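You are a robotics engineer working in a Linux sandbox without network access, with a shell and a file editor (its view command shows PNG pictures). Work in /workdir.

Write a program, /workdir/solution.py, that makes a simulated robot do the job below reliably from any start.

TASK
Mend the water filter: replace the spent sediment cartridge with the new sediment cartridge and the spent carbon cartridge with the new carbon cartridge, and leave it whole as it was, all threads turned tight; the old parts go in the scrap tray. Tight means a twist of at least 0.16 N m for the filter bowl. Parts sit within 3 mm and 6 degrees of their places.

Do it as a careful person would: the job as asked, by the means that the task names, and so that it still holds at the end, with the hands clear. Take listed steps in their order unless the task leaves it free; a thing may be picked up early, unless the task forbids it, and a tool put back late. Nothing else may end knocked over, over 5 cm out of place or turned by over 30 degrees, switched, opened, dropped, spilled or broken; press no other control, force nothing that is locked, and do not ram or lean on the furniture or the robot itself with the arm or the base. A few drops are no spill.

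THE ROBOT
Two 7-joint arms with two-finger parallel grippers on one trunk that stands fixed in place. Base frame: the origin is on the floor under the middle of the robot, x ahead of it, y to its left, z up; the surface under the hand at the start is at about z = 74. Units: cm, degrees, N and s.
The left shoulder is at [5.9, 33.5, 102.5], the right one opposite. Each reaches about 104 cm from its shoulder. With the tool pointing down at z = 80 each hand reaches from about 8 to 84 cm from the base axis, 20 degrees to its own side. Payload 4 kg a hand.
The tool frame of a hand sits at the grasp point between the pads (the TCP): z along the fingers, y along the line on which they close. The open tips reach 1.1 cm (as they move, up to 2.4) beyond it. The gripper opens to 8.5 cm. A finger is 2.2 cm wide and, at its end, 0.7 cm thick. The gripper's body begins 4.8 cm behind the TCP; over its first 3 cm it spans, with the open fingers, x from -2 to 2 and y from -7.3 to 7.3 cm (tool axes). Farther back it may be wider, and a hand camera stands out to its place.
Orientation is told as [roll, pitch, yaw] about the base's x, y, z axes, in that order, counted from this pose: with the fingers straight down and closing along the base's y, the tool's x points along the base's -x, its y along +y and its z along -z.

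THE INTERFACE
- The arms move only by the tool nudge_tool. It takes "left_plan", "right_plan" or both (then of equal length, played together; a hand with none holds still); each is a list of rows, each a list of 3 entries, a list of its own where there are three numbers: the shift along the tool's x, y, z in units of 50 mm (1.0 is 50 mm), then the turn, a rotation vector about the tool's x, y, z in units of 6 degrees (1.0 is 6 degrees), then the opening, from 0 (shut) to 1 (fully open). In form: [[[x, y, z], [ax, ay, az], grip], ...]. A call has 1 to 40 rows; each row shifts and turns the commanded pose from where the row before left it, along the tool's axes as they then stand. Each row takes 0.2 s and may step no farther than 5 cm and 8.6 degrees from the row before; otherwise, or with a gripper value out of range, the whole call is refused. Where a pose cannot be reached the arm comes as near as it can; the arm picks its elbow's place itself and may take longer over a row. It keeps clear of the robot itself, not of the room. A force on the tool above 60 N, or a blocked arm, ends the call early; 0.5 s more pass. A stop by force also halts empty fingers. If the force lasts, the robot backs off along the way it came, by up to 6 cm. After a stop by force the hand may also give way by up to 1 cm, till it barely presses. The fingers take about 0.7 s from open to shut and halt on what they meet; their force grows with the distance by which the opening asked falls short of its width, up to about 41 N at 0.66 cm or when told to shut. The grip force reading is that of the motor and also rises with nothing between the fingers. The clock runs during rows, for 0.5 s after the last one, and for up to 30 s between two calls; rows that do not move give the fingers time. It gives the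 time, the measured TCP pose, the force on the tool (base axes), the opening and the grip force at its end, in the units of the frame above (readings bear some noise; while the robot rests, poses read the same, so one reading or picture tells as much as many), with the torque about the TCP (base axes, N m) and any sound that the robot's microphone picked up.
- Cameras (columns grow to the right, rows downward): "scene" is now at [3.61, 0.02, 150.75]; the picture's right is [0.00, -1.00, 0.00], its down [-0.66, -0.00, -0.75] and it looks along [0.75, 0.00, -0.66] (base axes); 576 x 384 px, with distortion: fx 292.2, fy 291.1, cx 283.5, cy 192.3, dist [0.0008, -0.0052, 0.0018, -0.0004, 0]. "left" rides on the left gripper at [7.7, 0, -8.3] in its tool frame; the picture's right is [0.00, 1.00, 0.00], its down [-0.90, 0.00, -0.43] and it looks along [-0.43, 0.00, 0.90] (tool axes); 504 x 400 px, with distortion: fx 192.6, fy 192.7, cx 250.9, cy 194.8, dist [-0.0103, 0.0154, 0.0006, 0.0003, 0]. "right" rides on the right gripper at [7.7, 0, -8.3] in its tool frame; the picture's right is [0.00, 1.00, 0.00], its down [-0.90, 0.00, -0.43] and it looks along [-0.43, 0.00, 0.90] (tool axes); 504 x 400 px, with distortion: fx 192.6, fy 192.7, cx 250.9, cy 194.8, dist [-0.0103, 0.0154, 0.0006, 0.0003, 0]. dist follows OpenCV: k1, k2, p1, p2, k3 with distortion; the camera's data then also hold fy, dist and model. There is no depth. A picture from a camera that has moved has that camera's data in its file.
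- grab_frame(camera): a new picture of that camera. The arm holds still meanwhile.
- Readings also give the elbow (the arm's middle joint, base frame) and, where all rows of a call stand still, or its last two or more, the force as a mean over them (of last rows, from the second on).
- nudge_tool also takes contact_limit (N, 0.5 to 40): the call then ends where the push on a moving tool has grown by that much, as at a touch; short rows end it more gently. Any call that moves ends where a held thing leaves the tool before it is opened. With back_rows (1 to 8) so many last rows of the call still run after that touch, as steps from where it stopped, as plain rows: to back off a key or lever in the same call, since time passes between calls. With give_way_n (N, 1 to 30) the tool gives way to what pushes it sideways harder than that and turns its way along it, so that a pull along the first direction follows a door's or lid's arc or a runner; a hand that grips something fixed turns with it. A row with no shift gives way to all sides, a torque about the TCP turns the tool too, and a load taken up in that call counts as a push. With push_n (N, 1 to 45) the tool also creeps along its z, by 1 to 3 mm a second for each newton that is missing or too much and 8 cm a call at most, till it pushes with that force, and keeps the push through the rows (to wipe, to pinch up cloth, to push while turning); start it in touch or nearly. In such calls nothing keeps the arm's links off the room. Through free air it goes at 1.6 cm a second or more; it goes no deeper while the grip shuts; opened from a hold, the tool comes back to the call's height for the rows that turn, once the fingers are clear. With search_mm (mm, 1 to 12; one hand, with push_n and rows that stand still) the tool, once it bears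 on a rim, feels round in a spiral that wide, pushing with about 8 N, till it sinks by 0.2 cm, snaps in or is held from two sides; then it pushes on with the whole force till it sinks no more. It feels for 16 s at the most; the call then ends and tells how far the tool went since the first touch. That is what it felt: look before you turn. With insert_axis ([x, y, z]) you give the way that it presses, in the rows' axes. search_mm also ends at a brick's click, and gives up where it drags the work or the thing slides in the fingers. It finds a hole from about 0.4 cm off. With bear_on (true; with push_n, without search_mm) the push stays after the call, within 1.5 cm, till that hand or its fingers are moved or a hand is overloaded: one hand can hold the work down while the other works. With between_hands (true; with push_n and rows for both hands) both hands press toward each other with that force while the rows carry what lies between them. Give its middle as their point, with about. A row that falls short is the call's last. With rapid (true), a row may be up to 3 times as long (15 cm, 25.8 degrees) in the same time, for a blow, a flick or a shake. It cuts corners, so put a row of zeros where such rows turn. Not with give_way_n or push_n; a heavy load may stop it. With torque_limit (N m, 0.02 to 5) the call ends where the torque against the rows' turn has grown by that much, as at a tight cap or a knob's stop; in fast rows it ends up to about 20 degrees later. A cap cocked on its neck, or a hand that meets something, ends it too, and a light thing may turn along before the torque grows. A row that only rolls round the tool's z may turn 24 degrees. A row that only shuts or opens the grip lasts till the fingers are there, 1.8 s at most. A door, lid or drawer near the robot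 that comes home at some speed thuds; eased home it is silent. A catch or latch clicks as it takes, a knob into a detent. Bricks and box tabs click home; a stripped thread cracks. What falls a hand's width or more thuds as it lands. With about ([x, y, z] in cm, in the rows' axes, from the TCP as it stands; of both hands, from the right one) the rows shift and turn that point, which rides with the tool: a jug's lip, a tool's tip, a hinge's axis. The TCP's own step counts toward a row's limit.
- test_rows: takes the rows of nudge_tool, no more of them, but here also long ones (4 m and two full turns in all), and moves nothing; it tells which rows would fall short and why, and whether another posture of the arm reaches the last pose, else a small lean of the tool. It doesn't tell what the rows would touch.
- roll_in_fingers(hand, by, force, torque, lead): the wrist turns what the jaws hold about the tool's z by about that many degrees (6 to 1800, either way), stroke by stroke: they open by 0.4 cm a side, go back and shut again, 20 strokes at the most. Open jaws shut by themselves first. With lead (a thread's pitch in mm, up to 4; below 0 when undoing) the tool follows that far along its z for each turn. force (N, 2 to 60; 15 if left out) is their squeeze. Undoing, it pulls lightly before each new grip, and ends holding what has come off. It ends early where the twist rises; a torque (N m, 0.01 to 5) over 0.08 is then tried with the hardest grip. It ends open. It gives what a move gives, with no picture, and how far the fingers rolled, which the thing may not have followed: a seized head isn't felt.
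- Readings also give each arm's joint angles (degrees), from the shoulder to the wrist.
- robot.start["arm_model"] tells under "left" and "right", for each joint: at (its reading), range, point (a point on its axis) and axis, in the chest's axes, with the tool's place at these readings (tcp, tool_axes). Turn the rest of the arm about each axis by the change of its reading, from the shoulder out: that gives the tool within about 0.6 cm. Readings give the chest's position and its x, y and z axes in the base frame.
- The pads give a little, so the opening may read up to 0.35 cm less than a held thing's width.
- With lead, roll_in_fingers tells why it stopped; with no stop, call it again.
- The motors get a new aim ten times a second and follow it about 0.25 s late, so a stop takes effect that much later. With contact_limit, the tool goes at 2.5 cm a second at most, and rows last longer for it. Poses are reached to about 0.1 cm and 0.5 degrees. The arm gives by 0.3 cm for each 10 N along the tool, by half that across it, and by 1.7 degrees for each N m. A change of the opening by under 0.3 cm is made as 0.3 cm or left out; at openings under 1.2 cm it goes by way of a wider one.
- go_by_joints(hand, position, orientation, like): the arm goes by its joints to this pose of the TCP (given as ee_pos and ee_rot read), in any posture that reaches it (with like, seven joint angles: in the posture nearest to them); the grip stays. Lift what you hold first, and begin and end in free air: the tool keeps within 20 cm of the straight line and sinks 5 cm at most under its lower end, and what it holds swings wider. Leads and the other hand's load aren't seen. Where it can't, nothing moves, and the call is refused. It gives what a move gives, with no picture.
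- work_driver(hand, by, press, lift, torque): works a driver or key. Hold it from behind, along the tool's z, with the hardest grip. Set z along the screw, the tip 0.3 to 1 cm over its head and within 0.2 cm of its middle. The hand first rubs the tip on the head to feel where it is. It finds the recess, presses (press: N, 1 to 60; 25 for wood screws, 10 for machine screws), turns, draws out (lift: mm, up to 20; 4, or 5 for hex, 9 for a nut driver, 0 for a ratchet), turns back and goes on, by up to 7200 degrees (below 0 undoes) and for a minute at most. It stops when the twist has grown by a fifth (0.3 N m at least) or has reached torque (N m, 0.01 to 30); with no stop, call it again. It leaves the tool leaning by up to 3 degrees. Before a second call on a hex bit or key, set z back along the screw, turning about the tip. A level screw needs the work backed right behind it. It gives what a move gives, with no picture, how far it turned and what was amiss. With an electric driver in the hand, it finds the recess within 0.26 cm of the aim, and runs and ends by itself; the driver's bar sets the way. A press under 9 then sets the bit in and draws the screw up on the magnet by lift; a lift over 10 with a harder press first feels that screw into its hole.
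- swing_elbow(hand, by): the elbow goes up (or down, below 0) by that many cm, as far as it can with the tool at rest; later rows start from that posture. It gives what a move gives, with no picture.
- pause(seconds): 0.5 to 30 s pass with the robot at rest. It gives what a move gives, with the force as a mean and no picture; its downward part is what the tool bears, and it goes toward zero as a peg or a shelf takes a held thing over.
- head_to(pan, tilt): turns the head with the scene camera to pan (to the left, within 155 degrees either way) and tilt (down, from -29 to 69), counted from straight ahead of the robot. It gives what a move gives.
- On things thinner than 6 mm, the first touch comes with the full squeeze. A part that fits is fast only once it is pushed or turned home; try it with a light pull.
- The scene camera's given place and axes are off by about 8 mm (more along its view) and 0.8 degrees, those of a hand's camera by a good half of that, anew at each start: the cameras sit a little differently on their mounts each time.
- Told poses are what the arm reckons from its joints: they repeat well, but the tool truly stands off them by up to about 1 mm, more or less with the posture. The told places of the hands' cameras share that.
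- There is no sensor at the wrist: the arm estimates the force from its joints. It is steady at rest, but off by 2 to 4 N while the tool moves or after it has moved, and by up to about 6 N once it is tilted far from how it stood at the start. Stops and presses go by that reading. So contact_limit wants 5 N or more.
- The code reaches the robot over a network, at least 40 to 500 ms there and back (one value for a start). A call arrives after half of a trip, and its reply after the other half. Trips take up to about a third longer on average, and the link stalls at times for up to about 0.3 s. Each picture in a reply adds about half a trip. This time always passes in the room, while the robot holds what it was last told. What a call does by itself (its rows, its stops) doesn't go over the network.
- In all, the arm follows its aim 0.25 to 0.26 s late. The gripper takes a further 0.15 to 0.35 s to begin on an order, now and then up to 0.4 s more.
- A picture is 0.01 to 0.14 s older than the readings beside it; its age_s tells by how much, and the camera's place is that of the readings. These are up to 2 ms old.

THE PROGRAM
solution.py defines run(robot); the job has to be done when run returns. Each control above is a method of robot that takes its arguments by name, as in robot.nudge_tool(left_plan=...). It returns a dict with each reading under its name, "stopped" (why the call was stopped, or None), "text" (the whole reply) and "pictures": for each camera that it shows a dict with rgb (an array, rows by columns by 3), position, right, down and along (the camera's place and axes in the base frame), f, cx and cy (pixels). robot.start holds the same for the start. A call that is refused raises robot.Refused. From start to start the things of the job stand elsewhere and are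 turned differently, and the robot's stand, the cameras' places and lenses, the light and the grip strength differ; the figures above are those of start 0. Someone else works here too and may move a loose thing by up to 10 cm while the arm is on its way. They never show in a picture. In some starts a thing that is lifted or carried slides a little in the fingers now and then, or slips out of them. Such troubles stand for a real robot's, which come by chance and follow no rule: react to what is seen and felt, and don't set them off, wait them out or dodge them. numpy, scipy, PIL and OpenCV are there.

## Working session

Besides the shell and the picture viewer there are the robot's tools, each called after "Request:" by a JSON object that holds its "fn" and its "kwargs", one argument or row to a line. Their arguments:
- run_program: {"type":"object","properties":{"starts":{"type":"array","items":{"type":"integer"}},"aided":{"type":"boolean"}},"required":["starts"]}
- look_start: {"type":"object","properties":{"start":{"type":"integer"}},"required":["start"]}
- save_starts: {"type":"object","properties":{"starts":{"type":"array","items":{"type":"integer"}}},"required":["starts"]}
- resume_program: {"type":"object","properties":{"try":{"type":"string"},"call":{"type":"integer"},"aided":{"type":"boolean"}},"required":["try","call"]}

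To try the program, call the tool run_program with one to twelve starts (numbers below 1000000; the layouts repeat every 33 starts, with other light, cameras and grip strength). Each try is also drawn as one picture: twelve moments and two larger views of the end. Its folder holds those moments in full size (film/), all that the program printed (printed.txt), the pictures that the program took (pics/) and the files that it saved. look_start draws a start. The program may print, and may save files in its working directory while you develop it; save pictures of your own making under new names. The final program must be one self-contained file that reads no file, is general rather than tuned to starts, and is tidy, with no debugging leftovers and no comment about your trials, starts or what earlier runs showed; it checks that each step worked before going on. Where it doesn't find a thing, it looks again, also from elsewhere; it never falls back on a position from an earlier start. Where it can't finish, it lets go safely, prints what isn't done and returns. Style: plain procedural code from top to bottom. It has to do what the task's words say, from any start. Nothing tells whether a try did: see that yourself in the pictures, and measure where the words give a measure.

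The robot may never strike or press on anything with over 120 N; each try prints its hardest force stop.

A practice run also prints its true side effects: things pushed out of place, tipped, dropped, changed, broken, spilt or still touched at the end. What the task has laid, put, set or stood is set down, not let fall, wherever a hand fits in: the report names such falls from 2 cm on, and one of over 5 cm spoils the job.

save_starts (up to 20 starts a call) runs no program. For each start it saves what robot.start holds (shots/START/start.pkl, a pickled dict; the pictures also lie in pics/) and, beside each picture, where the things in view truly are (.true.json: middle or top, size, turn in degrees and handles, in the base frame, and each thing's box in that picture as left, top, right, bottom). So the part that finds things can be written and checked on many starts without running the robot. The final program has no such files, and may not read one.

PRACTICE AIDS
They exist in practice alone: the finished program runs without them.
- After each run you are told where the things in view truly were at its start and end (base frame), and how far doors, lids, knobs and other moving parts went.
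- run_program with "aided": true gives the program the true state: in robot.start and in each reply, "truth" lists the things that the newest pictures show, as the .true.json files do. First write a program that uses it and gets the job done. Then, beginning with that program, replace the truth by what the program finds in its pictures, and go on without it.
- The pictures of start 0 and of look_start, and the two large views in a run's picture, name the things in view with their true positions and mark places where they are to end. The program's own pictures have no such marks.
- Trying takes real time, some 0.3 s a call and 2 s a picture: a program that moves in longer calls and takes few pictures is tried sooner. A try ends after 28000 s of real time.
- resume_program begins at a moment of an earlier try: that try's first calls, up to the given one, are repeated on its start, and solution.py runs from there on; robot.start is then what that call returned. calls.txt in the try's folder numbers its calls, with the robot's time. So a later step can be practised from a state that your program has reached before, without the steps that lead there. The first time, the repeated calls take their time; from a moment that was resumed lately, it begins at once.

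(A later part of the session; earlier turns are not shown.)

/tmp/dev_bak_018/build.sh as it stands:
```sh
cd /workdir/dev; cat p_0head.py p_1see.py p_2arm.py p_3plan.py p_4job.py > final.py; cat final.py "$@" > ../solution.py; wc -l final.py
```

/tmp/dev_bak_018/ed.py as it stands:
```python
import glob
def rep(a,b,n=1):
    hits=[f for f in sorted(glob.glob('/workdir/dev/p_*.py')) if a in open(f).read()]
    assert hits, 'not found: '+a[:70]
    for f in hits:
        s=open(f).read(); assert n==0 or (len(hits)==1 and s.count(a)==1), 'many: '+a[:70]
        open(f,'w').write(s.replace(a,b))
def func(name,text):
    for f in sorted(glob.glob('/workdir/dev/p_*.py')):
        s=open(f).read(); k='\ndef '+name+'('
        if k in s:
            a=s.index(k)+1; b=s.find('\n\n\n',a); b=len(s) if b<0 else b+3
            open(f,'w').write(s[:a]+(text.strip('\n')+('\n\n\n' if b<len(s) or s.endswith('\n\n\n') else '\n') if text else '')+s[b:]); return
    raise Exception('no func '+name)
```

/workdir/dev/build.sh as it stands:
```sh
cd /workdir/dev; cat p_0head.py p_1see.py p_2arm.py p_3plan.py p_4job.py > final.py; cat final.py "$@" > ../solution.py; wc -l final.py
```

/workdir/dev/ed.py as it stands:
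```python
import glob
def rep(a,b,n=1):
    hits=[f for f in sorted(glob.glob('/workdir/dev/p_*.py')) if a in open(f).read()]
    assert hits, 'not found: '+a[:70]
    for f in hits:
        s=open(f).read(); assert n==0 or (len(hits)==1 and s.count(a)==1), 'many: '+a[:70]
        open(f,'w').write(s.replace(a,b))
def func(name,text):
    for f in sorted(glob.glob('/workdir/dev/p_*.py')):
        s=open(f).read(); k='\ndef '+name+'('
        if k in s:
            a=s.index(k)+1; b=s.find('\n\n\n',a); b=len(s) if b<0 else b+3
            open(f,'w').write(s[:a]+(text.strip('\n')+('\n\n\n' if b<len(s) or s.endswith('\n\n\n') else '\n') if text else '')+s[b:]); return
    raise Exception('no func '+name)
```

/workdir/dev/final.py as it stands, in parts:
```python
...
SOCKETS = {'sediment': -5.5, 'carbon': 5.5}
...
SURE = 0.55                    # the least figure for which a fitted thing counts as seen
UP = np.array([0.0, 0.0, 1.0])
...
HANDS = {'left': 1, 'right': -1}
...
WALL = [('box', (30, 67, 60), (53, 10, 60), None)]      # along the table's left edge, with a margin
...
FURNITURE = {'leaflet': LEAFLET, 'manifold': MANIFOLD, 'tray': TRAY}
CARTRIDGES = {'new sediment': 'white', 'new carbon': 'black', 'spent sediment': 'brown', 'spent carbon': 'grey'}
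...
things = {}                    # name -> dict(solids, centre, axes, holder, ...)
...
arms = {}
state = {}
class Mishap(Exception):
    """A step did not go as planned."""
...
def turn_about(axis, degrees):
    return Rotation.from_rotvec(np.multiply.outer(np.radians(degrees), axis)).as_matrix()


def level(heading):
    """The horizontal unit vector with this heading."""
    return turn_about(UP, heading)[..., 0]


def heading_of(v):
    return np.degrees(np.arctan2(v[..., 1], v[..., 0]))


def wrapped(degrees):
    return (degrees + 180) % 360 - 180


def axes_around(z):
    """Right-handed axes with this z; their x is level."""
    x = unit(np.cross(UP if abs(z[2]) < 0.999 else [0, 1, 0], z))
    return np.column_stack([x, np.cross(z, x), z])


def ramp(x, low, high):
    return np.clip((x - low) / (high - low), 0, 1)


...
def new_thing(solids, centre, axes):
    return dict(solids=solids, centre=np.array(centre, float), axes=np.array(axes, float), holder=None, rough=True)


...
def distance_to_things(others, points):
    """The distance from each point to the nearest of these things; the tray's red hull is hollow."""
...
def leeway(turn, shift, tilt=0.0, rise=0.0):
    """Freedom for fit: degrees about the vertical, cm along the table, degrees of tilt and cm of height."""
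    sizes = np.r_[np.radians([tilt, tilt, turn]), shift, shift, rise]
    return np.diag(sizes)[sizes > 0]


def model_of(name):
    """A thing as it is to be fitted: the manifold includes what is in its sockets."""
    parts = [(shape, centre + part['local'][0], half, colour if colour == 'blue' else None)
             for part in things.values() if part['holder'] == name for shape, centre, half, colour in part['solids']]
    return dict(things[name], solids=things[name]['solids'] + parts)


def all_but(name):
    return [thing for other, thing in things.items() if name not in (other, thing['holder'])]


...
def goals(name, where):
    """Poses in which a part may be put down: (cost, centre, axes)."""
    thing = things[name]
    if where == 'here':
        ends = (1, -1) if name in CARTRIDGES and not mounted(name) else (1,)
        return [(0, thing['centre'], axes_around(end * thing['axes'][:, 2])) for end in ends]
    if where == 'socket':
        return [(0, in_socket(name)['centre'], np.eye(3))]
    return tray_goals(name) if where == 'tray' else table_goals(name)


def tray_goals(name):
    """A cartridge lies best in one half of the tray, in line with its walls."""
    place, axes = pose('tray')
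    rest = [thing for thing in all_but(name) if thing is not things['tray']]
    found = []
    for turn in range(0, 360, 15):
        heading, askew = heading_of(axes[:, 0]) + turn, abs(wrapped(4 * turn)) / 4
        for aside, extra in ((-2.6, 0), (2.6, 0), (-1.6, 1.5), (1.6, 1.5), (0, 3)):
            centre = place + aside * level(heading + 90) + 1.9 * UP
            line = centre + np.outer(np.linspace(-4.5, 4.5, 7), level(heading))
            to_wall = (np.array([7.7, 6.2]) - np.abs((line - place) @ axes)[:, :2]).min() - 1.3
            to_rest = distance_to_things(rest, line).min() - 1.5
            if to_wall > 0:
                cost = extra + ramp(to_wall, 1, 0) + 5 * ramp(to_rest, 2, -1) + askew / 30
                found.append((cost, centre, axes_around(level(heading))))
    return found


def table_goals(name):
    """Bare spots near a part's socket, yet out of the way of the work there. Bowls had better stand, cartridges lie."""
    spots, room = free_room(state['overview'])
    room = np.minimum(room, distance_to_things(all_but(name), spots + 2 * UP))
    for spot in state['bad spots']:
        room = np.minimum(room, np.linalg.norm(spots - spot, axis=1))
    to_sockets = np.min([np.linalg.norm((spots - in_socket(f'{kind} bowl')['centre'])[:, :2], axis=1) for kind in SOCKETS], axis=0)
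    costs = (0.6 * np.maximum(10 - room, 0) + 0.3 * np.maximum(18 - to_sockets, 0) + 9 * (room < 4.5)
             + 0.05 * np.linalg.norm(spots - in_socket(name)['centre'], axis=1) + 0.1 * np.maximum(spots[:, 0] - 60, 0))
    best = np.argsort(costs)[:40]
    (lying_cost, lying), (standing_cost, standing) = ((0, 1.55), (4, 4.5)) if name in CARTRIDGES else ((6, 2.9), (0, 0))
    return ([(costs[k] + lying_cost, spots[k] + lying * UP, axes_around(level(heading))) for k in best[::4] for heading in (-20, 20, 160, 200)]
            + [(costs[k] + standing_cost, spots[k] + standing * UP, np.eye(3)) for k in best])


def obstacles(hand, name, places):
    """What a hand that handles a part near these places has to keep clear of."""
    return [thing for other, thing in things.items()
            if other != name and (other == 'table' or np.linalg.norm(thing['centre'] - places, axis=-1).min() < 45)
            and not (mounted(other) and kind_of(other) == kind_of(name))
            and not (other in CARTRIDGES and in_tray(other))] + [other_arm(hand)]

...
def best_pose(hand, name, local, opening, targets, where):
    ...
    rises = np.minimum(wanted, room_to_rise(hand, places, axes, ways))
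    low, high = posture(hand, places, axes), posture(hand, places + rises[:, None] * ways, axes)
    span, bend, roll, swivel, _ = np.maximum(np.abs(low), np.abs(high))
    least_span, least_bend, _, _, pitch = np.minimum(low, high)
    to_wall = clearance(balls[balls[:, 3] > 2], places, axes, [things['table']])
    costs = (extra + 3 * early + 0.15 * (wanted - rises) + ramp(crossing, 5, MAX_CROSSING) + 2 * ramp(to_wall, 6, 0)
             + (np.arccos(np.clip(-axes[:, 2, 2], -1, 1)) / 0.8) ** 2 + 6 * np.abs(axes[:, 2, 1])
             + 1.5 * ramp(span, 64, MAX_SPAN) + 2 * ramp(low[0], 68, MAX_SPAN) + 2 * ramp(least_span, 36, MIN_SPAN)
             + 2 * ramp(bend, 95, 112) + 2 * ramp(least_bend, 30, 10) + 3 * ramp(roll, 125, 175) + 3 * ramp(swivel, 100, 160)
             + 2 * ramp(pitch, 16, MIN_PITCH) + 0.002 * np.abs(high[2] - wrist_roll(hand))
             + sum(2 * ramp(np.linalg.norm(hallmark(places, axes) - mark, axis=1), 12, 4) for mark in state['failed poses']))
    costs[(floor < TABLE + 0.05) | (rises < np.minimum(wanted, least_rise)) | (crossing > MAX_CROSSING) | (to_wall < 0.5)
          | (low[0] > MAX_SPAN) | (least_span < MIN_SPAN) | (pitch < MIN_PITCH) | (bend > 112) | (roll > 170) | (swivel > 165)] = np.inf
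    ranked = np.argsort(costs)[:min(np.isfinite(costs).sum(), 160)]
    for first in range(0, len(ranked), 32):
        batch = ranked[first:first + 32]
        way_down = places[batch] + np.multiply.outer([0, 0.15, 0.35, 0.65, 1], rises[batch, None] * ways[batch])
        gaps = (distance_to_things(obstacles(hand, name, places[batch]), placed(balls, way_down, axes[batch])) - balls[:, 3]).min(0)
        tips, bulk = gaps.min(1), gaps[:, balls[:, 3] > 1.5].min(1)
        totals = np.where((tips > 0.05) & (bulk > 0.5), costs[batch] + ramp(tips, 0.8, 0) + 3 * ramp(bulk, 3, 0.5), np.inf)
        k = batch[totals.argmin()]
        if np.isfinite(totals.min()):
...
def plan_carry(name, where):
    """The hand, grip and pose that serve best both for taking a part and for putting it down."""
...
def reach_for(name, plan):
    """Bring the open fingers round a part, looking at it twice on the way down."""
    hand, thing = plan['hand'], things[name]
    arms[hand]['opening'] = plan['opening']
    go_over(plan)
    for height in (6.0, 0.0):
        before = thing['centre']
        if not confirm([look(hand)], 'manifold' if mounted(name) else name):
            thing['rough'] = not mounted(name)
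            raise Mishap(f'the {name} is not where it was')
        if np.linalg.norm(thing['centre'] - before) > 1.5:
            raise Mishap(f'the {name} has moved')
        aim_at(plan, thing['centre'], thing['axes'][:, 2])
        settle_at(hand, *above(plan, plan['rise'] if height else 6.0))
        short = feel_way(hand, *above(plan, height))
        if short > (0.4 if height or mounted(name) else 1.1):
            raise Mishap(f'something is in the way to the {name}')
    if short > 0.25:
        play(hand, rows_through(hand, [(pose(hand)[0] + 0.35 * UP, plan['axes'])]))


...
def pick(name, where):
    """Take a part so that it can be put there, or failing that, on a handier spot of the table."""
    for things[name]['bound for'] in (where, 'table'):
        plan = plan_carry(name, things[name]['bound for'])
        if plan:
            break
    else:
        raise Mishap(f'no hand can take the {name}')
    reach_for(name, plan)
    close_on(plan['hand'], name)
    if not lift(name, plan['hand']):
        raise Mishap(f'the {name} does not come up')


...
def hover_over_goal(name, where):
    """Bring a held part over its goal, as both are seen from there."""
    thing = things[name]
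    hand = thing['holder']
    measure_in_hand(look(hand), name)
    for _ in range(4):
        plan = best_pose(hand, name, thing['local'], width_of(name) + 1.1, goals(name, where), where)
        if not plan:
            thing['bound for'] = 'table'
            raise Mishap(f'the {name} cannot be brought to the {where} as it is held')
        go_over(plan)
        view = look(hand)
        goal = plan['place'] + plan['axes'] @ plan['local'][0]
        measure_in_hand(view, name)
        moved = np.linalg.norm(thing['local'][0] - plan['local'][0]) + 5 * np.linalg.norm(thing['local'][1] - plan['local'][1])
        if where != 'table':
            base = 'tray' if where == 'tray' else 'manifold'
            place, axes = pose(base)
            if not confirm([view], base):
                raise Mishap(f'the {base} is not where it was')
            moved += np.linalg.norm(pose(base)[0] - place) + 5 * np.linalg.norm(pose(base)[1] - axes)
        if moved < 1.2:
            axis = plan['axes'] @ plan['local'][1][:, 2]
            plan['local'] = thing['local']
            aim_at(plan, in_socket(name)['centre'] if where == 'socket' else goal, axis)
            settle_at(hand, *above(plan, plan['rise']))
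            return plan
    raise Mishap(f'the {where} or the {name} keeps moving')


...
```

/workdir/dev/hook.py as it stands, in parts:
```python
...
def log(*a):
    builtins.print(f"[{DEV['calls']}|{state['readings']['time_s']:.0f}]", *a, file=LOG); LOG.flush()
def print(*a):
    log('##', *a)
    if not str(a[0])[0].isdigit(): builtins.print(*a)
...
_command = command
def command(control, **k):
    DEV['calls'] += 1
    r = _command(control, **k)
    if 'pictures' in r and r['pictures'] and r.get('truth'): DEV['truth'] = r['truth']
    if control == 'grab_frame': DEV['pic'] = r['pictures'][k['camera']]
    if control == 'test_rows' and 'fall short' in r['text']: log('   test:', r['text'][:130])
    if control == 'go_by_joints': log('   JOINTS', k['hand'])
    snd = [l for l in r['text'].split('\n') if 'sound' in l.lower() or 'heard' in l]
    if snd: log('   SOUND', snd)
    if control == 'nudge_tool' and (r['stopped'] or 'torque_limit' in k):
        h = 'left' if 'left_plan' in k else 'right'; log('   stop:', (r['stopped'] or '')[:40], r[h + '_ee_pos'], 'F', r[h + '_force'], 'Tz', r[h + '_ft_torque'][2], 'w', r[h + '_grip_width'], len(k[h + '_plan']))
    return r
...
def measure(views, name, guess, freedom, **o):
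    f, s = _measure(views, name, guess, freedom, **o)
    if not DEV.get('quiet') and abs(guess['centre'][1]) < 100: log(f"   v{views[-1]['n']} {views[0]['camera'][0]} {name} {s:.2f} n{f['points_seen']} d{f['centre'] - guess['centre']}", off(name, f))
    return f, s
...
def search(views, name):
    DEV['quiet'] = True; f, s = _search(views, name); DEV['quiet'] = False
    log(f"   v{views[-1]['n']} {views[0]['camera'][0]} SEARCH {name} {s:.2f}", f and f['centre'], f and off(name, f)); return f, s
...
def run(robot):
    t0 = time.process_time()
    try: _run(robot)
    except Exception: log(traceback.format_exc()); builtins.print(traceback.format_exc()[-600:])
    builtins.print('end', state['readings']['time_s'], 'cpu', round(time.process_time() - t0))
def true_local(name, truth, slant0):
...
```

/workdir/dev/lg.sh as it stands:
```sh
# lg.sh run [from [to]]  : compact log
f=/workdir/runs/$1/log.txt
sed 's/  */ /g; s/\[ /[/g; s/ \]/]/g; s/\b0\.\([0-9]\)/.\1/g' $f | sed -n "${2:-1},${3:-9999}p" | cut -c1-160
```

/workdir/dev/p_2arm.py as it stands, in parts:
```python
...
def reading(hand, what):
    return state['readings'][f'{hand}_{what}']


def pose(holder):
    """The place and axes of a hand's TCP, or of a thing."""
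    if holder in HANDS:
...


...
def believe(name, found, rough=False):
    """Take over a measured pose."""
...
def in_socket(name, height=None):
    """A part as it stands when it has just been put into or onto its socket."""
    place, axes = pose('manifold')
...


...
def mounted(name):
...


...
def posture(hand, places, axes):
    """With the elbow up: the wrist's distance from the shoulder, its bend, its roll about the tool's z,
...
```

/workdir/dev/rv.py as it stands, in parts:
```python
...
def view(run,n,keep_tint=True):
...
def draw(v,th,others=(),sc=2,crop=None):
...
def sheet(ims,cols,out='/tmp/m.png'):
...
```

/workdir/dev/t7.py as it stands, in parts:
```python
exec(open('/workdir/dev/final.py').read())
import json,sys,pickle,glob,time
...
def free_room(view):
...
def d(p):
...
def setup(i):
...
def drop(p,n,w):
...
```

```bash
cd /workdir/dev && python3 - <<'E'
import sys; sys.path.insert(0,'/workdir/dev')
from ed import *
func('table_goals','''
def table_goals(name):
    """Bare spots near a part's socket, yet out of the way of the work there.

    Bowls had better stand. Cartridges had better lie pointing at a shoulder, not too near it.
    """
    spots, room = free_room(state['overview'])
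    room = np.minimum(room, distance_to_things(all_but(name), spots + 2 * UP))
    for spot in state['bad spots']:
        room = np.minimum(room, np.linalg.norm(spots - spot, axis=1))
    to_sockets = np.min([np.linalg.norm((spots - in_socket(f'{kind} bowl')['centre'])[:, :2], axis=1) for kind in SOCKETS], axis=0)
    outwards = (spots - np.where(spots[:, 1:2] > 0, arms['left']['shoulder'], arms['right']['shoulder'])) * [1, 1, 0]
    costs = (0.6 * np.maximum(10 - room, 0) + 0.3 * np.maximum(18 - to_sockets, 0) + 9 * (room < 4.5)
             + 0.05 * np.linalg.norm(spots - in_socket(name)['centre'], axis=1) + 0.1 * np.maximum(spots[:, 0] - 60, 0)
             + 5 * ramp(np.linalg.norm(outwards, axis=1), 56, 42) * (name in CARTRIDGES))
    best = np.argsort(costs)[:40]
    (lying_cost, lying), (standing_cost, standing) = ((0, 1.55), (4, 4.5)) if name in CARTRIDGES else ((6, 2.9), (0, 0))
    return ([(costs[k] + lying_cost, spots[k] + lying * UP, axes_around(level(heading_of(outwards[k]) + turn)))
             for k in best[::4] for turn in (-15, 15, 165, 195)]
            + [(costs[k] + standing_cost, spots[k] + standing * UP, np.eye(3)) for k in best])
''')
rep("""        if plan:
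            break
    else:
        raise Mishap(f'no hand""","""        if plan:
            break
        state['bad spots'].append(things[name]['centre'])
    else:
        raise Mishap(f'no hand""")
E
sh build.sh hook.py; python3 t7.py 27; cat > t8.py <<'E'
exec(open('t7.py').read().split("if __name__")[0])
for i in (0,23,1,10):
    setup(i); print(i, things['tray']['centre'], heading_of(things['tray']['axes'][:,0]))
    for k in SOCKETS:
        things[k+' bowl'].update(holder=None,centre=np.array([0,500,0.]))
        n='spent '+k; p=plan_carry(n,'tray'); q=drop(p,n,'tray'); pl,ax=pose('tray')
        print('  ',d(p),d(q),'local',(things[n]['centre']-pl)@ax,things[n]['axes'][:,2]@ax,np.array(posture(q['hand'],q['place'],q['axes'])),q['rise'].round(1))
E
python3 t8.py
```

```text
1530 final.py
27 [ 74. -12.] ## r0 s-0 l0 | r1 s45 l45>4 RELAY r2 s90 l0 | r8 s55 l35>2 ## r0 s-0 l0 | l2 s55 l55>4 | r0 s-0 l0>0
0 [76.9 36.6 74. ] -89.99999999999999
   l1 s45 l45 l5 s45 l45 local [0.8 1.4 1.9] [ 0.9 -0.5 -0. ] [  63.2   55.4 -113.7   57.    67.1] 14.7
   l1 s45 l45 l10 s45 l45 local [0.8 1.4 1.9] [ 0.9 -0.5 -0. ] [  63.2   55.4 -113.7   57.    67.1] 14.7
23 [76.8 38.1 74. ] -83.0
   l1 s45 l45 l6 s45 l45 local [0.8 1.4 1.9] [ 0.9 -0.5 -0. ] [  65.7   62.3 -112.    52.5   70.4] 14.7
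   l1 s45 l45 l11 s45 l45 local [0.8 1.4 1.9] [ 0.9 -0.5 -0. ] [  65.7   62.3 -112.    52.5   70.4] 14.7
1 [70.1 31.4 74. ] -103.0
   l1 s45 l45 l3 s45 l45 local [0.7 2.5 1.9] [ 1.  -0.3 -0. ] [  60.4   58.3 -123.    56.1   64.1] 14.7
   l1 s45 l45 l7 s45 l45 local [ 0.  -2.6  2.1] [ 1. -0. -0.] [  64.6   76.2 -117.7   44.2   68.9] 14.6
10 [67.  18.4 74. ] -91.0
   r1 s45 l45 r4 s45 l45 local [ 2.6 -0.   1.9] [ 0. -1. -0.] [ 61.5  39.  106.3 -66.8  65.2] 14.7
   r1 s45 l45 r7 s45 l45 local [-2.6  0.   2.1] [ 0. -1.  0.] [ 63.3  36.1 109.3 -65.2  67.3] 14.6
```

```bash
cd /workdir/dev && python3 - <<'E'
import sys; sys.path.insert(0,'/workdir/dev')
from ed import *
func('tray_goals','''
def tray_goals(name):
    """A cartridge lies best in one half of the tray, in line with its walls and clear of the other one."""
    place, axes = pose('tray')
    rest = [things[other] for other in things if other not in (name, 'tray')]
    offsets = np.array([(ahead, aside, 1.9) for ahead in (0, -1.5, 1.5) for aside in (-3.8, -2.8, -1.9, 0, 1.9, 2.8, 3.8)])
    found = []
    for turn in range(0, 360, 15):
        heading, askew = heading_of(axes[:, 0]) + turn, abs(wrapped(4 * turn)) / 4
        centres = place + offsets @ turn_about(UP, heading).T
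        lines = centres[:, None] + np.outer(np.linspace(-4.5, 4.5, 7), level(heading))
        to_wall = (np.array([7.7, 6.2]) - np.abs((lines - place) @ axes)[..., :2]).min((1, 2)) - 1.3
        to_rest = distance_to_things(rest, lines).min(1) - 1.5
        costs = 5 * ramp(np.abs(offsets[:, 1]), 2.6, 0) + ramp(to_wall, 1, 0) + 2 * ramp(to_rest, 2, 0) + 8 * ramp(to_rest, 0, -2) + askew / 30
        found += [(costs[k], centres[k], axes_around(level(heading))) for k in np.flatnonzero(to_wall > 0)]
    return found
''')
rep("min(np.isfinite(costs).sum(), 160)]","min(np.isfinite(costs).sum(), 400)]")
E
sh build.sh hook.py; sed -i 's/for i in (0,23,1,10)/for i in (0,23,16,32,24,4,27)/' t8.py; time python3 t8.py; sh lg.sh 018_start5 | grep -B7 -A6 -m1 'is not where'
```

```text
1529 final.py
0 [76.9 36.6 74. ] -89.99999999999999
   l2 s55 l55 l3 s55 l35 local [ 3.2 -0.1  1.9] [-0.5 -0.9 -0. ] [ 54.4  24.6  96.4 -63.6  54.7] 14.8
   l2 s55 l55 l4 s55 l35 local [-3.8  0.   1.9] [-0. -1. -0.] [ 51.3   4.4  92.4 -86.1  52.2] 14.8
23 [76.8 38.1 74. ] -83.0
   l2 s55 l55 l3 s55 l35 local [-3.2 -0.1  1.9] [ 0.5 -0.9 -0. ] [ 54.7  25.4 -96.2  62.6  55. ] 14.8
   l2 s55 l55 l5 s55 l35 local [ 3.8 -0.   1.9] [-0. -1.  0.] [ 51.6   5.1 -89.2  82.   52.4] 14.8
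16 [77.6 39.1 74. ] -103.0
   l1 s45 l45 l4 s45 l45 local [0.7 2.7 1.9] [ 1.  -0.3 -0. ] [  65.1   57.6 -109.8   54.8   69.6] 14.7
   l2 s55 l55 l5 s55 l35 local [-1.9 -1.4  1.9] [ 1.  -0.3 -0. ] [  62.1   49.5 -101.1   45.6   62.5] 14.8
32 [79.5 23.9 74. ] -98.00000000000001
   l2 s55 l55 l3 s55 l35 local [ 3.2 -0.1  1.9] [-0.5 -0.9 -0. ] [ 57.2  25.1  85.2 -55.6  57.4] 14.8
   l2 s55 l55 l4 s55 l35 local [-3.8  0.   1.9] [ 0. -1. -0.] [ 54.3   5.3  35.1 -31.3  54.7] 14.8
24 [62.6 17.6 74. ] -98.00000000000001
   r1 s45 l45 r3 s45 l45 local [ 0.7 -2.7  1.9] [ 1.   0.3 -0. ] [  62.    51.1 -113.5   60.1   65.8] 14.7
   l2 s55 l55 l3 s55 l35 local [0.7 3.1 1.9] [-1.  -0.3 -0. ] [ 57.   51.5 118.8 -47.   57.1] 14.8
4 [67.8 35.3 74. ] -81.0
   l1 s45 l45 l4 s45 l45 local [0.7 2.7 1.9] [ 1.  -0.3 -0. ] [  66.2   76.1 -123.3   44.9   71.1] 14.7
   l2 s55 l55 l5 s55 l35 local [-1.9 -1.4  1.9] [ 1.  -0.3  0. ] [  60.3   62.4 -123.1   39.6   60.5] 14.8
27 [62. 17. 74.] -89.99999999999999
   r1 s45 l45 r4 s45 l45 local [ 2.8 -0.   1.9] [-0. -1. -0.] [ 57.1  37.7 118.5 -75.1  60.9] 14.7
   r1 s45 l45 r5 s45 l45 local [-4.1  0.5  1.9] [ 0.3 -1.  -0. ] [ 58.2  28.  111.2 -80.8  61.9] 14.7
[339|618] v52 l new carbon 1.00 n54 d[-.04 .03 0.] err [.01 -.01 .03] tilt 90/90
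[343|624] at [-.07 .04 -.1] [74.9, 75.5, 52.2, 52.9, -28.8, 42.5, -56.8]
[346|629] ## 629 s: put the new carbon down (socket)
[347|629] v53 HAND 1.00 was [1.27 -0. 2.46] 55 now [1.28 .02 2.44] 55 true [1.2 -.03 2.49] 55
[350|636] v54 HAND .91 was [1.28 .02 2.44] 55 now [1.14 -.03 2.36] 55 true [1.25 -.06 2.46] 55
[350|636] v54 l manifold .00 n22 d[.04 .06 0.] err [.1 -.1 0.] tilt 0/0
[350|636] v54 l SEARCH manifold .26 [73.24 17.8 74.] err [9.44 19.8 0.] tilt 0/0
[350|636] ## the manifold is not where it was
[353|643] v55 s leaflet .94 n112 d[-.01 -0. 0.] 
[353|643] v55 s SEARCH leaflet .99 [95.84 -4.35 87.2] 
[353|643] v55 s manifold .96 n121 d[0. -.03 0.] err [.06 -.18 0.] tilt 0/0
[353|643] v55 s tray .82 n76 d[.52 .33 0.] err [.5 .26 0.] tilt 0/None
[353|643] v55 s spent sediment .67 n57 d[.45 -.07 0.] err [.39 .05 .01] tilt 90/90
[353|643] v55 s spent carbon .82 n57 d[.19 -.22 0.] err [.21 -.24 .09] tilt 90/90
real	0m46.013s
user	0m46.150s
sys	0m0.148s
```

```bash
cd /workdir/dev && python3 - <<'E'
import sys; sys.path.insert(0,'/workdir/dev')
from ed import *
rep("+ 2 * ramp(least_bend, 30, 10) +","+ 5 * ramp(least_bend, 28, 0) +")
E
sh build.sh hook.py; sh lg.sh 018_start5 | grep -v ' v[0-9]* s ' | sed -n '/\[350|636\] ## the man/,/take the carbon bowl/p'; cat > a3.py <<'E'
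exec(open('rv.py').read())
ims=[]
for n in map(int,sys.argv[2:]):
    v=view(sys.argv[1],n); things.setdefault('table',new_thing(WALL,[80,0,74],np.eye(3)))
    ims.append(draw(v,model_of('manifold'),all_but('manifold'),sc=1.25))
sheet(ims,2)
E
python3 a3.py 018_start5 54 57 60 61
```

```text
1529 final.py
[350|636] ## the manifold is not where it was
[353|643] ## 643 s: put the new carbon down (socket)
[354|643] v56 HAND 1.00 was [1.14 -.03 2.36] 55 now [1.26 -0. 2.41] 55 true [1.29 -.01 2.42] 55
[357|650] v57 HAND .86 was [1.26 -0. 2.41] 55 now [1.17 -0. 2.38] 55 true [1.22 0. 2.51] 55
[357|650] v57 l manifold .00 n21 d[.04 .09 0.] err [.09 -.06 0.] tilt 0/0
[357|650] v57 l SEARCH manifold .25 [72.24 17.08 74.] err [8.44 19.08 0.] tilt 0/0
[357|650] ## the manifold is not where it was
[360|657] ## 657 s: put the new carbon down (socket)
[361|657] v59 HAND 1.00 was [1.17 -0. 2.38] 55 now [1.26 .01 2.42] 55 true [1.32 0. 2.44] 55
[364|664] v60 HAND .94 was [1.26 .01 2.42] 55 now [1.19 -.02 2.4] 55 true [1.27 .01 2.44] 55
[364|664] v60 l manifold 1.00 n28 d[.06 .1 0.] err [.12 -.06 0.] tilt 0/0
[366|666] drop left c2.0 slant55 lean55 y-0 o4.1 r11 [64.4 -7.66 85.25] post[58. 53. 58. 75.] [44.0, 44.4, 82.4]
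[368|670] v61 HAND .94 was [1.19 -.02 2.4] 55 now [1.2 -.02 2.42] 55 true [1.25 .03 2.5] 55
[368|670] v61 l manifold .88 n80 d[.02 .11 0.] err [.07 -.04 0.] tilt 0/0
[369|674] stop: stopped in row 14 (left hand): the force [64.37, -7.59, 85.36] F [-.2, -.8, 2.9] Tz -.03 w 3.04 14
[369|674] feel short .09
[372|677] v62 l new carbon .91 n43 d[-.01 .05 .13] err [-.05 -.1 .13] tilt 0/0
[372|677] ## 677 s: take the carbon bowl
```

View /tmp/m.png

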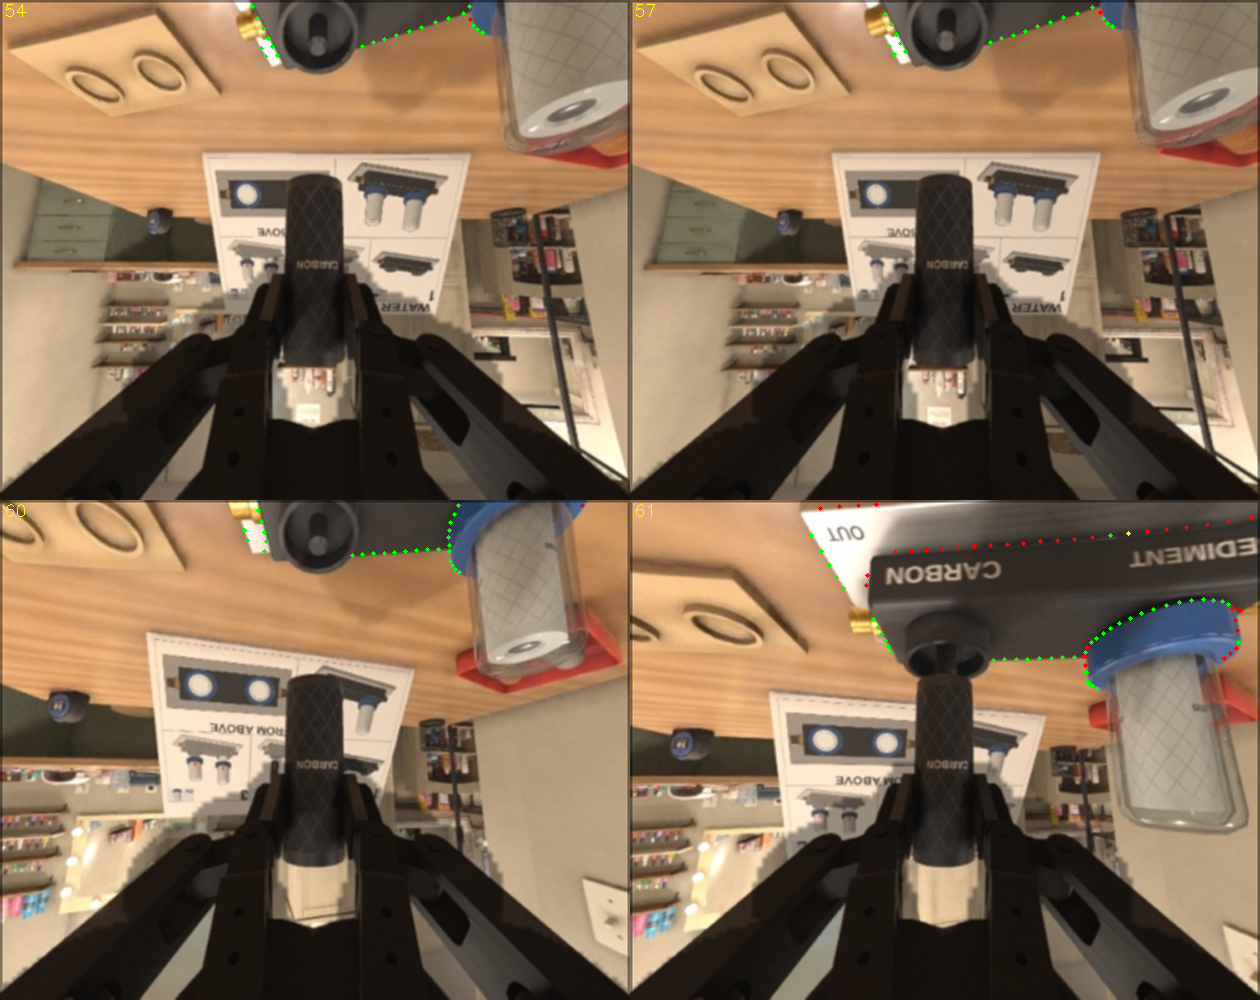

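```bash
cd /workdir/dev && python3 - <<'E'
import sys; sys.path.insert(0,'/workdir/dev')
from ed import *
func('confirm','''
def confirm(views, name, lenient=False):
    """Measure a thing again near where it is thought to be; False if it is not seen there.

    If lenient, a thing that would lie out of sight passes too.
    """
    thing = things[name]
    found, sure = measure(views, name, model_of(name), leeway(5, 1, 2, 0.2) if thing['rough'] and name not in FURNITURE else leeway(5, 1))
    out_of_sight = found['points_seen'] < 30
    if sure < SURE and name in FURNITURE:
        found, sure = search(views, name)
    if sure < SURE:
        return lenient and out_of_sight
    glimpse = found['points_seen'] < (90 if name in FURNITURE else 30)
    if thing['rough'] or not glimpse or np.linalg.norm(found['centre'] - thing['centre']) > 0.5:
        believe(name, found)
    return True
''')
rep("'manifold' if mounted(name) else name):","'manifold' if mounted(name) else name, lenient=height > 0):")
rep("if not confirm([view], base):","if not confirm([view], base, lenient=True):")
E
python3 - <<'E'
s=open('/workdir/dev/hook.py').read()
s=s.replace("""    if control == 'go_by_joints': log('   JOINTS', k['hand'])""","""    if control == 'go_by_joints': log('   JOINTS', k['hand'], np.array(k['like']).round(), r[k['hand'] + '_joint angles'])
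    if control == 'swing_elbow': log('   SWING', k['hand'], e0[k['hand']], r[k['hand'] + '_elbow'])
    if 'left_elbow' in r:
        for h in HANDS: DEV['ey' + h] = max(DEV.get('ey' + h, 0), abs(r[h + '_elbow'][1])); DEV['j2'] = min(DEV.get('j2', 99), r[h + '_joint angles'][1])""")
s=s.replace("""    r = _command(control, **k)
""","""    e0 = {h: reading(h, 'elbow') for h in HANDS}
    r = _command(control, **k)
""",1)
s=s.replace("log('   stop:', (r['stopped'] or '')[:40],","log('   stop:', (r['stopped'] or '').split('): ')[-1][:24],")
s=s.replace("builtins.print('end', state['readings']['time_s'], 'cpu', round(time.process_time() - t0))","builtins.print('cpu', round(time.process_time() - t0), 'elbows', DEV.get('eyleft'), DEV.get('eyright'), 'j2', DEV.get('j2'))")
s=s.replace("r['text'][:130])","r['text'].split('(')[1][:60])")
open('/workdir/dev/hook.py','w').write(s)
E
sh build.sh hook.py
```

```text
1533 final.py
```

Request:
{"fn": "run_program", "kwargs": {
  "starts": [4,27,24,23,0,10,21,32],
  "aided": true
}}

```text
start 4: the program ran to its end; ended at 832 s after 471 calls; force stops 0; side effects: none; picture: runs/020_start4/film.png
truly, at the start (base frame, cm): filter manifold middle [54.0, 3.9, 77.1], turned -84.0 degrees; new sediment cartridge middle [58.9, -31.9, 75.5], turned 129.0 degrees; new carbon cartridge middle [68.2, -29.3, 78.5], turned 147.0 degrees; filter bowl middle [53.5, 9.4, 83.5], turned -84.0 degrees; filter bowl middle [54.5, -1.5, 83.5], turned -84.0 degrees; spent sediment cartridge middle [53.5, 9.4, 82.9], turned -84.0 degrees; spent carbon cartridge middle [54.5, -1.5, 82.9], turned -84.0 degrees; scrap top [67.8, 35.3, 74.4], turned -81.0 degrees; cartridge board middle [66.1, -20.0, 74.7], turned -78.0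 degrees
truly, at the end (base frame, cm): filter manifold middle [54.0, 4.0, 77.1], turned -85.0 degrees; new sediment cartridge middle [53.5, 9.4, 82.9], turned -119.0 degrees; new carbon cartridge middle [54.6, -1.5, 82.9], turned -175.0 degrees; filter bowl middle [53.5, 9.4, 83.5], turned 63.0 degrees; filter bowl middle [54.5, -1.5, 83.5], turned 74.0 degrees; spent sediment cartridge middle [71.1, 35.0, 75.9], turned 173.0 degrees; spent carbon cartridge middle [66.1, 37.0, 75.9], turned 174.0 degrees; scrap top [67.8, 35.3, 74.4], turned -81.0 degrees; scrap tray middle [67.8, 35.3, 75.7], turned -81.0 degrees; cartridge board middle [66.1, -20.0, 74.7], turned -78.0 degrees
cpu 31 elbows 39.59 52.99 j2 7.8

start 27: the program ran to its end; ended at 972 s after 505 calls; force stops 0; side effects: none; picture: runs/020_start27/film.png
truly, at the start (base frame, cm): filter manifold middle [53.8, -9.6, 77.1], turned -91.0 degrees; new sediment cartridge middle [67.8, -36.4, 75.5], turned 92.0 degrees; new carbon cartridge middle [61.6, -42.8, 79.3], turned 173.0 degrees; filter bowl middle [53.9, -4.1, 83.5], turned -91.0 degrees; filter bowl middle [53.7, -15.1, 83.5], turned -91.0 degrees; spent sediment cartridge middle [53.9, -4.1, 82.9], turned -91.0 degrees; spent carbon cartridge middle [53.7, -15.1, 82.9], turned -91.0 degrees; scrap top [62.0, 17.0, 74.4], turned -90.0 degrees; cartridge board middle [58.0, -36.0, 74.7], turned -90.0 degrees; scrap tray middle [62.0, 17.0, 75.7], turned -90.0 degrees; water filter leaflet middle [81.8, -8.5, 87.3], turned -89.0 degrees
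truly, at the end (base frame, cm): 
    no hand can take the new sediment
cpu 32 elbows 46.48 49.48 j2 10.8

start 24: the program ran to its end; ended at 640 s after 447 calls; force stops 0; side effects: tf bowl sediment is still touched; picture: runs/020_start24/film.png
truly, at the start (base frame, cm): filter manifold middle [48.4, -9.5, 77.1], turned -127.0 degrees; new sediment cartridge middle [48.2, -35.4, 75.5], turned -76.0 degrees; new carbon cartridge middle [69.1, -28.2, 75.5], turned 96.0 degrees; filter bowl middle [51.7, -5.1, 83.5], turned -127.0 degrees; filter bowl middle [45.0, -13.9, 83.5], turned -127.0 degrees; spent sediment cartridge middle [51.7, -5.1, 82.9], turned -127.0 degrees; spent carbon cartridge middle [45.0, -13.9, 82.9], turned -127.0 degrees; scrap top [62.6, 17.6, 74.4], turned -98.0 degrees; scrap tray middle [62.6, 17.6, 75.7], turned -98.0 degrees; cartridge board middle [58.0, -36.0, 74.7], turned -89.0 degrees
truly, at the end (base frame, cm): filter manifold middle [49.4, -9.0, 77.1], turned -130.0 degrees; new sediment cartridge middle [53.0, -4.9, 82.9], turned -46.0 degrees; new carbon cartridge middle [69.1, -28.2, 75.5], turned 96.0 degrees; filter bowl middle [53.0, -4.8, 84.2], turned 152.0 degrees; filter bowl middle [45.9, -13.2, 83.5], turned -130.0 degrees; spent sediment cartridge middle [59.6, 17.5, 75.9], turned -172.0 degrees; spent carbon cartridge middle [45.9, -13.2, 82.9], turned -132.0 degrees; scrap top [62.6, 17.6, 74.4], turned -98.0 degrees; cartridge board middle [58.0, -36.0, 74.7], turned -89.0 degrees; scrap tray middle [62.6, 17.6, 75.7], turned -98.0 degrees; water filter leaflet middle [85.5, -10.7, 87.3], turned -93.0 degrees
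    go_by_joints was refused: it found no way there; nothing moved
    go_by_joints was refused: it found no way there; nothing moved
    the fingers missed the sediment bowl
    the fingers missed the sediment bowl
    the fingers missed the sediment bowl
    the fingers missed the sediment bowl
    the fingers missed the sediment bowl
    the fingers missed the sediment bowl
    the fingers missed the sediment bowl
    the fingers missed the sediment bowl
    the left arm did not get through: stopped in row 4 (left hand): the held thing left the tool; the commanded pose is now the measured one
Not done: the sediment bowl is not screwed on tight
Not done: the spent carbon cartridge is not in the scrap tray
Not done: the new carbon cartridge is not in its socket
cpu 30 elbows 35.82 54.41 j2 -78.9

start 23: the program ran to its end; ended at 463 s after 266 calls; force stops 0; side effects: none; picture: runs/020_start23/film.png
truly, at the start (base frame, cm): filter manifold middle [67.8, 15.4, 77.1], turned -41.0 degrees; new sediment cartridge middle [76.9, -10.0, 79.3], turned 93.0 degrees; new carbon cartridge middle [66.8, -28.4, 75.5], turned 169.0 degrees; filter bowl middle [63.7, 19.1, 83.5], turned -41.0 degrees; filter bowl middle [72.0, 11.8, 83.5], turned -41.0 degrees; spent sediment cartridge middle [63.7, 19.1, 82.9], turned -41.0 degrees; spent carbon cartridge middle [72.0, 11.8, 82.9], turned -41.0 degrees; scrap top [76.8, 38.1, 74.4], turned -83.0 degrees; cartridge board middle [72.4, -15.3, 74.7], turned -99.0 degrees
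truly, at the end (base frame, cm): filter manifold middle [67.8, 15.4, 77.1], turned -41.0 degrees; new sediment cartridge middle [76.9, -10.0, 79.3], turned 93.0 degrees; new carbon cartridge middle [66.8, -28.4, 75.5], turned 169.0 degrees; filter bowl middle [60.0, 37.0, 78.9], turned 121.0 degrees; filter bowl middle [72.0, 11.8, 83.5], turned -41.0 degrees; spent sediment cartridge middle [76.1, 41.5, 75.9], turned 127.0 degrees; spent carbon cartridge middle [72.0, 11.8, 82.9], turned -41.0 degrees; scrap top [76.8, 38.1, 74.4], turned -83.0 degrees; scrap tray middle [76.8, 38.1, 75.7], turned -83.0 degrees
    no hand can take the new sediment
    no hand can take the new sediment
    no hand can take the new sediment
    no hand can take the new sediment
    no hand can take the new sediment
    no hand can take the new sediment
    no hand can take the new sediment
    no hand can take the new sediment
Not done: the new sediment cartridge is not in its socket
Not done: the sediment bowl is not screwed on tight
Not done: the spent carbon cartridge is not in the scrap tray
Not done: the new carbon cartridge is not in its socket
cpu 29 elbows 43.4 40.12 j2 14.4

start 0: the program ran to its end; ended at 1137 s after 547 calls; force stops 0; side effects: none; picture: runs/020_start0/film.png
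truly, at the start (base frame, cm): filter manifold middle [62.4, 6.4, 77.1], turned -84.0 degrees; new sediment cartridge middle [84.5, -16.8, 75.5], turned -90.0 degrees; new carbon cartridge middle [63.7, -26.6, 75.5], turned -35.0 degrees; filter bowl middle [61.8, 11.8, 83.5], turned -84.0 degrees; filter bowl middle [63.0, 0.9, 83.5], turned -84.0 degrees; spent sediment cartridge middle [61.8, 11.8, 82.9], turned -84.0 degrees; spent carbon cartridge middle [63.0, 0.9, 82.9], turned -84.0 degrees; scrap top [76.9, 36.6, 74.4], turned -90.0 degrees; cartridge board middle [73.3, -14.9, 74.7], turned -86.0 degrees; scrap tray middle [76.9, 36.6, 75.7], turned -90.0 degrees
truly, at the end (base frame, cm): filter manifold middle [62.4, 6.4, 77.1], turned -84.0 degrees; new sediment cartridge middle [61.9, 11.9, 82.9], turned 45.0 degrees; new carbon cartridge middle [63.0, 0.9, 82.9], turned 162.0 degrees; filter bowl middle [61.8, 11.8, 83.5], turned -171.0 degrees; filter bowl middle [63.0, 0.9, 83.5], turned -140.0 degrees; spent sediment cartridge middle [77.1, 33.9, 75.9], turned 60.0 degrees; spent carbon cartridge middle [77.1, 40.0, 75.9], turned 60.0 degrees; scrap top [77.0, 36.6, 74.4], turned -90.0 degrees; scrap tray middle [77.0, 36.6, 75.7], turned -90.0 degrees
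    the sediment bowl went tight before it was down
    the carbon bowl is not where it was
cpu 34 elbows 48.6 55.09 j2 14.6

start 10: the program ran to its end; ended at 789 s after 445 calls; force stops 0; side effects: none; picture: runs/020_start10/film.png
truly, at the start (base frame, cm): filter manifold middle [58.0, -12.7, 77.1], turned -121.0 degrees; new sediment cartridge middle [53.4, -30.3, 75.5], turned -90.0 degrees; new carbon cartridge middle [72.0, -38.1, 75.5], turned 93.0 degrees; filter bowl middle [60.9, -8.0, 83.5], turned -121.0 degrees; filter bowl middle [55.2, -17.4, 83.5], turned -121.0 degrees; spent sediment cartridge middle [60.9, -8.0, 82.9], turned -121.0 degrees; spent carbon cartridge middle [55.2, -17.4, 82.9], turned -121.0 degrees; scrap top [67.0, 18.4, 74.4], turned -91.0 degrees; cartridge board middle [63.0, -36.0, 74.7], turned -90.0 degrees; scrap tray middle [67.0, 18.4, 75.7], turned -91.0 degrees
truly, at the end (base frame, cm): filter manifold middle [58.0, -12.8, 77.1], turned -121.0 degrees; new sediment cartridge middle [60.9, -8.1, 82.9], turned 93.0 degrees; new carbon cartridge middle [55.2, -17.5, 82.9], turned -55.0 degrees; filter bowl middle [60.9, -8.1, 83.5], turned -36.0 degrees; filter bowl middle [55.2, -17.5, 83.5], turned 34.0 degrees; spent sediment cartridge middle [69.9, 18.1, 75.9], turned 164.0 degrees; spent carbon cartridge middle [65.0, 18.7, 75.9], turned 0.0 degrees; scrap top [67.0, 18.4, 74.4], turned -91.0 degrees; cartridge board middle [63.0, -36.0, 74.7], turned -90.0 degrees; scrap tray middle [67.0, 18.4, 75.7], turned -91.0 degrees
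cpu 30 elbows 34.6 50.51 j2 13.3

start 21: the program ran to its end; ended at 891 s after 453 calls; force stops 0; side effects: none; picture: runs/020_start21/film.png
truly, at the start (base frame, cm): filter manifold middle [60.7, 3.5, 77.1], turned -106.0 degrees; new sediment cartridge middle [70.4, -25.7, 79.3], turned 112.0 degrees; new carbon cartridge middle [59.1, -32.2, 75.5], turned 90.0 degrees; filter bowl middle [62.3, 8.8, 83.5], turned -106.0 degrees; filter bowl middle [59.2, -1.8, 83.5], turned -106.0 degrees; spent sediment cartridge middle [62.3, 8.8, 82.9], turned -106.0 degrees; spent carbon cartridge middle [59.2, -1.8, 82.9], turned -106.0 degrees; scrap top [72.2, 28.9, 74.4], turned -94.0 degrees
truly, at the end (base frame, cm): filter manifold middle [60.8, 3.5, 77.1], turned -106.0 degrees; new sediment cartridge middle [62.4, 8.8, 82.9], turned 44.0 degrees; new carbon cartridge middle [59.3, -1.8, 82.9], turned -38.0 degrees; filter bowl middle [62.3, 8.8, 83.5], turned 37.0 degrees; filter bowl middle [59.2, -1.8, 83.5], turned -5.0 degrees; spent sediment cartridge middle [75.1, 27.9, 75.9], turned 161.0 degrees; spent carbon cartridge middle [71.2, 30.7, 75.9], turned 161.0 degrees; scrap top [72.2, 28.9, 74.4], turned -94.0 degrees; cartridge board middle [68.9, -26.6, 74.7], turned -86.0 degrees; scrap tray middle [72.2, 28.9, 75.7], turned -94.0 degrees
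    the left camera did not get three like views of the manifold
cpu 35 elbows 38.69 41.71 j2 14.2

start 32: the program ran to its end; ended at 890 s after 527 calls; force stops 0; side effects: none; picture: runs/020_start32/film.png
truly, at the start (base frame, cm): filter manifold middle [67.8, -0.7, 77.1], turned -65.0 degrees; new sediment cartridge middle [83.2, -32.6, 75.5], turned -90.0 degrees; new carbon cartridge middle [76.8, -44.7, 75.5], turned 3.0 degrees; filter bowl middle [65.4, 4.3, 83.5], turned -65.0 degrees; filter bowl middle [70.2, -5.7, 83.5], turned -65.0 degrees; spent sediment cartridge middle [65.4, 4.3, 82.9], turned -65.0 degrees; spent carbon cartridge middle [70.2, -5.7, 82.9], turned -65.0 degrees; scrap top [79.5, 23.9, 74.4], turned -98.0 degrees; scrap tray middle [79.5, 23.9, 75.7], turned -98.0 degrees
truly, at the end (base frame, cm): 
    the new carbon is not where it was
cpu 29 elbows 44.19 46.01 j2 5.3
```

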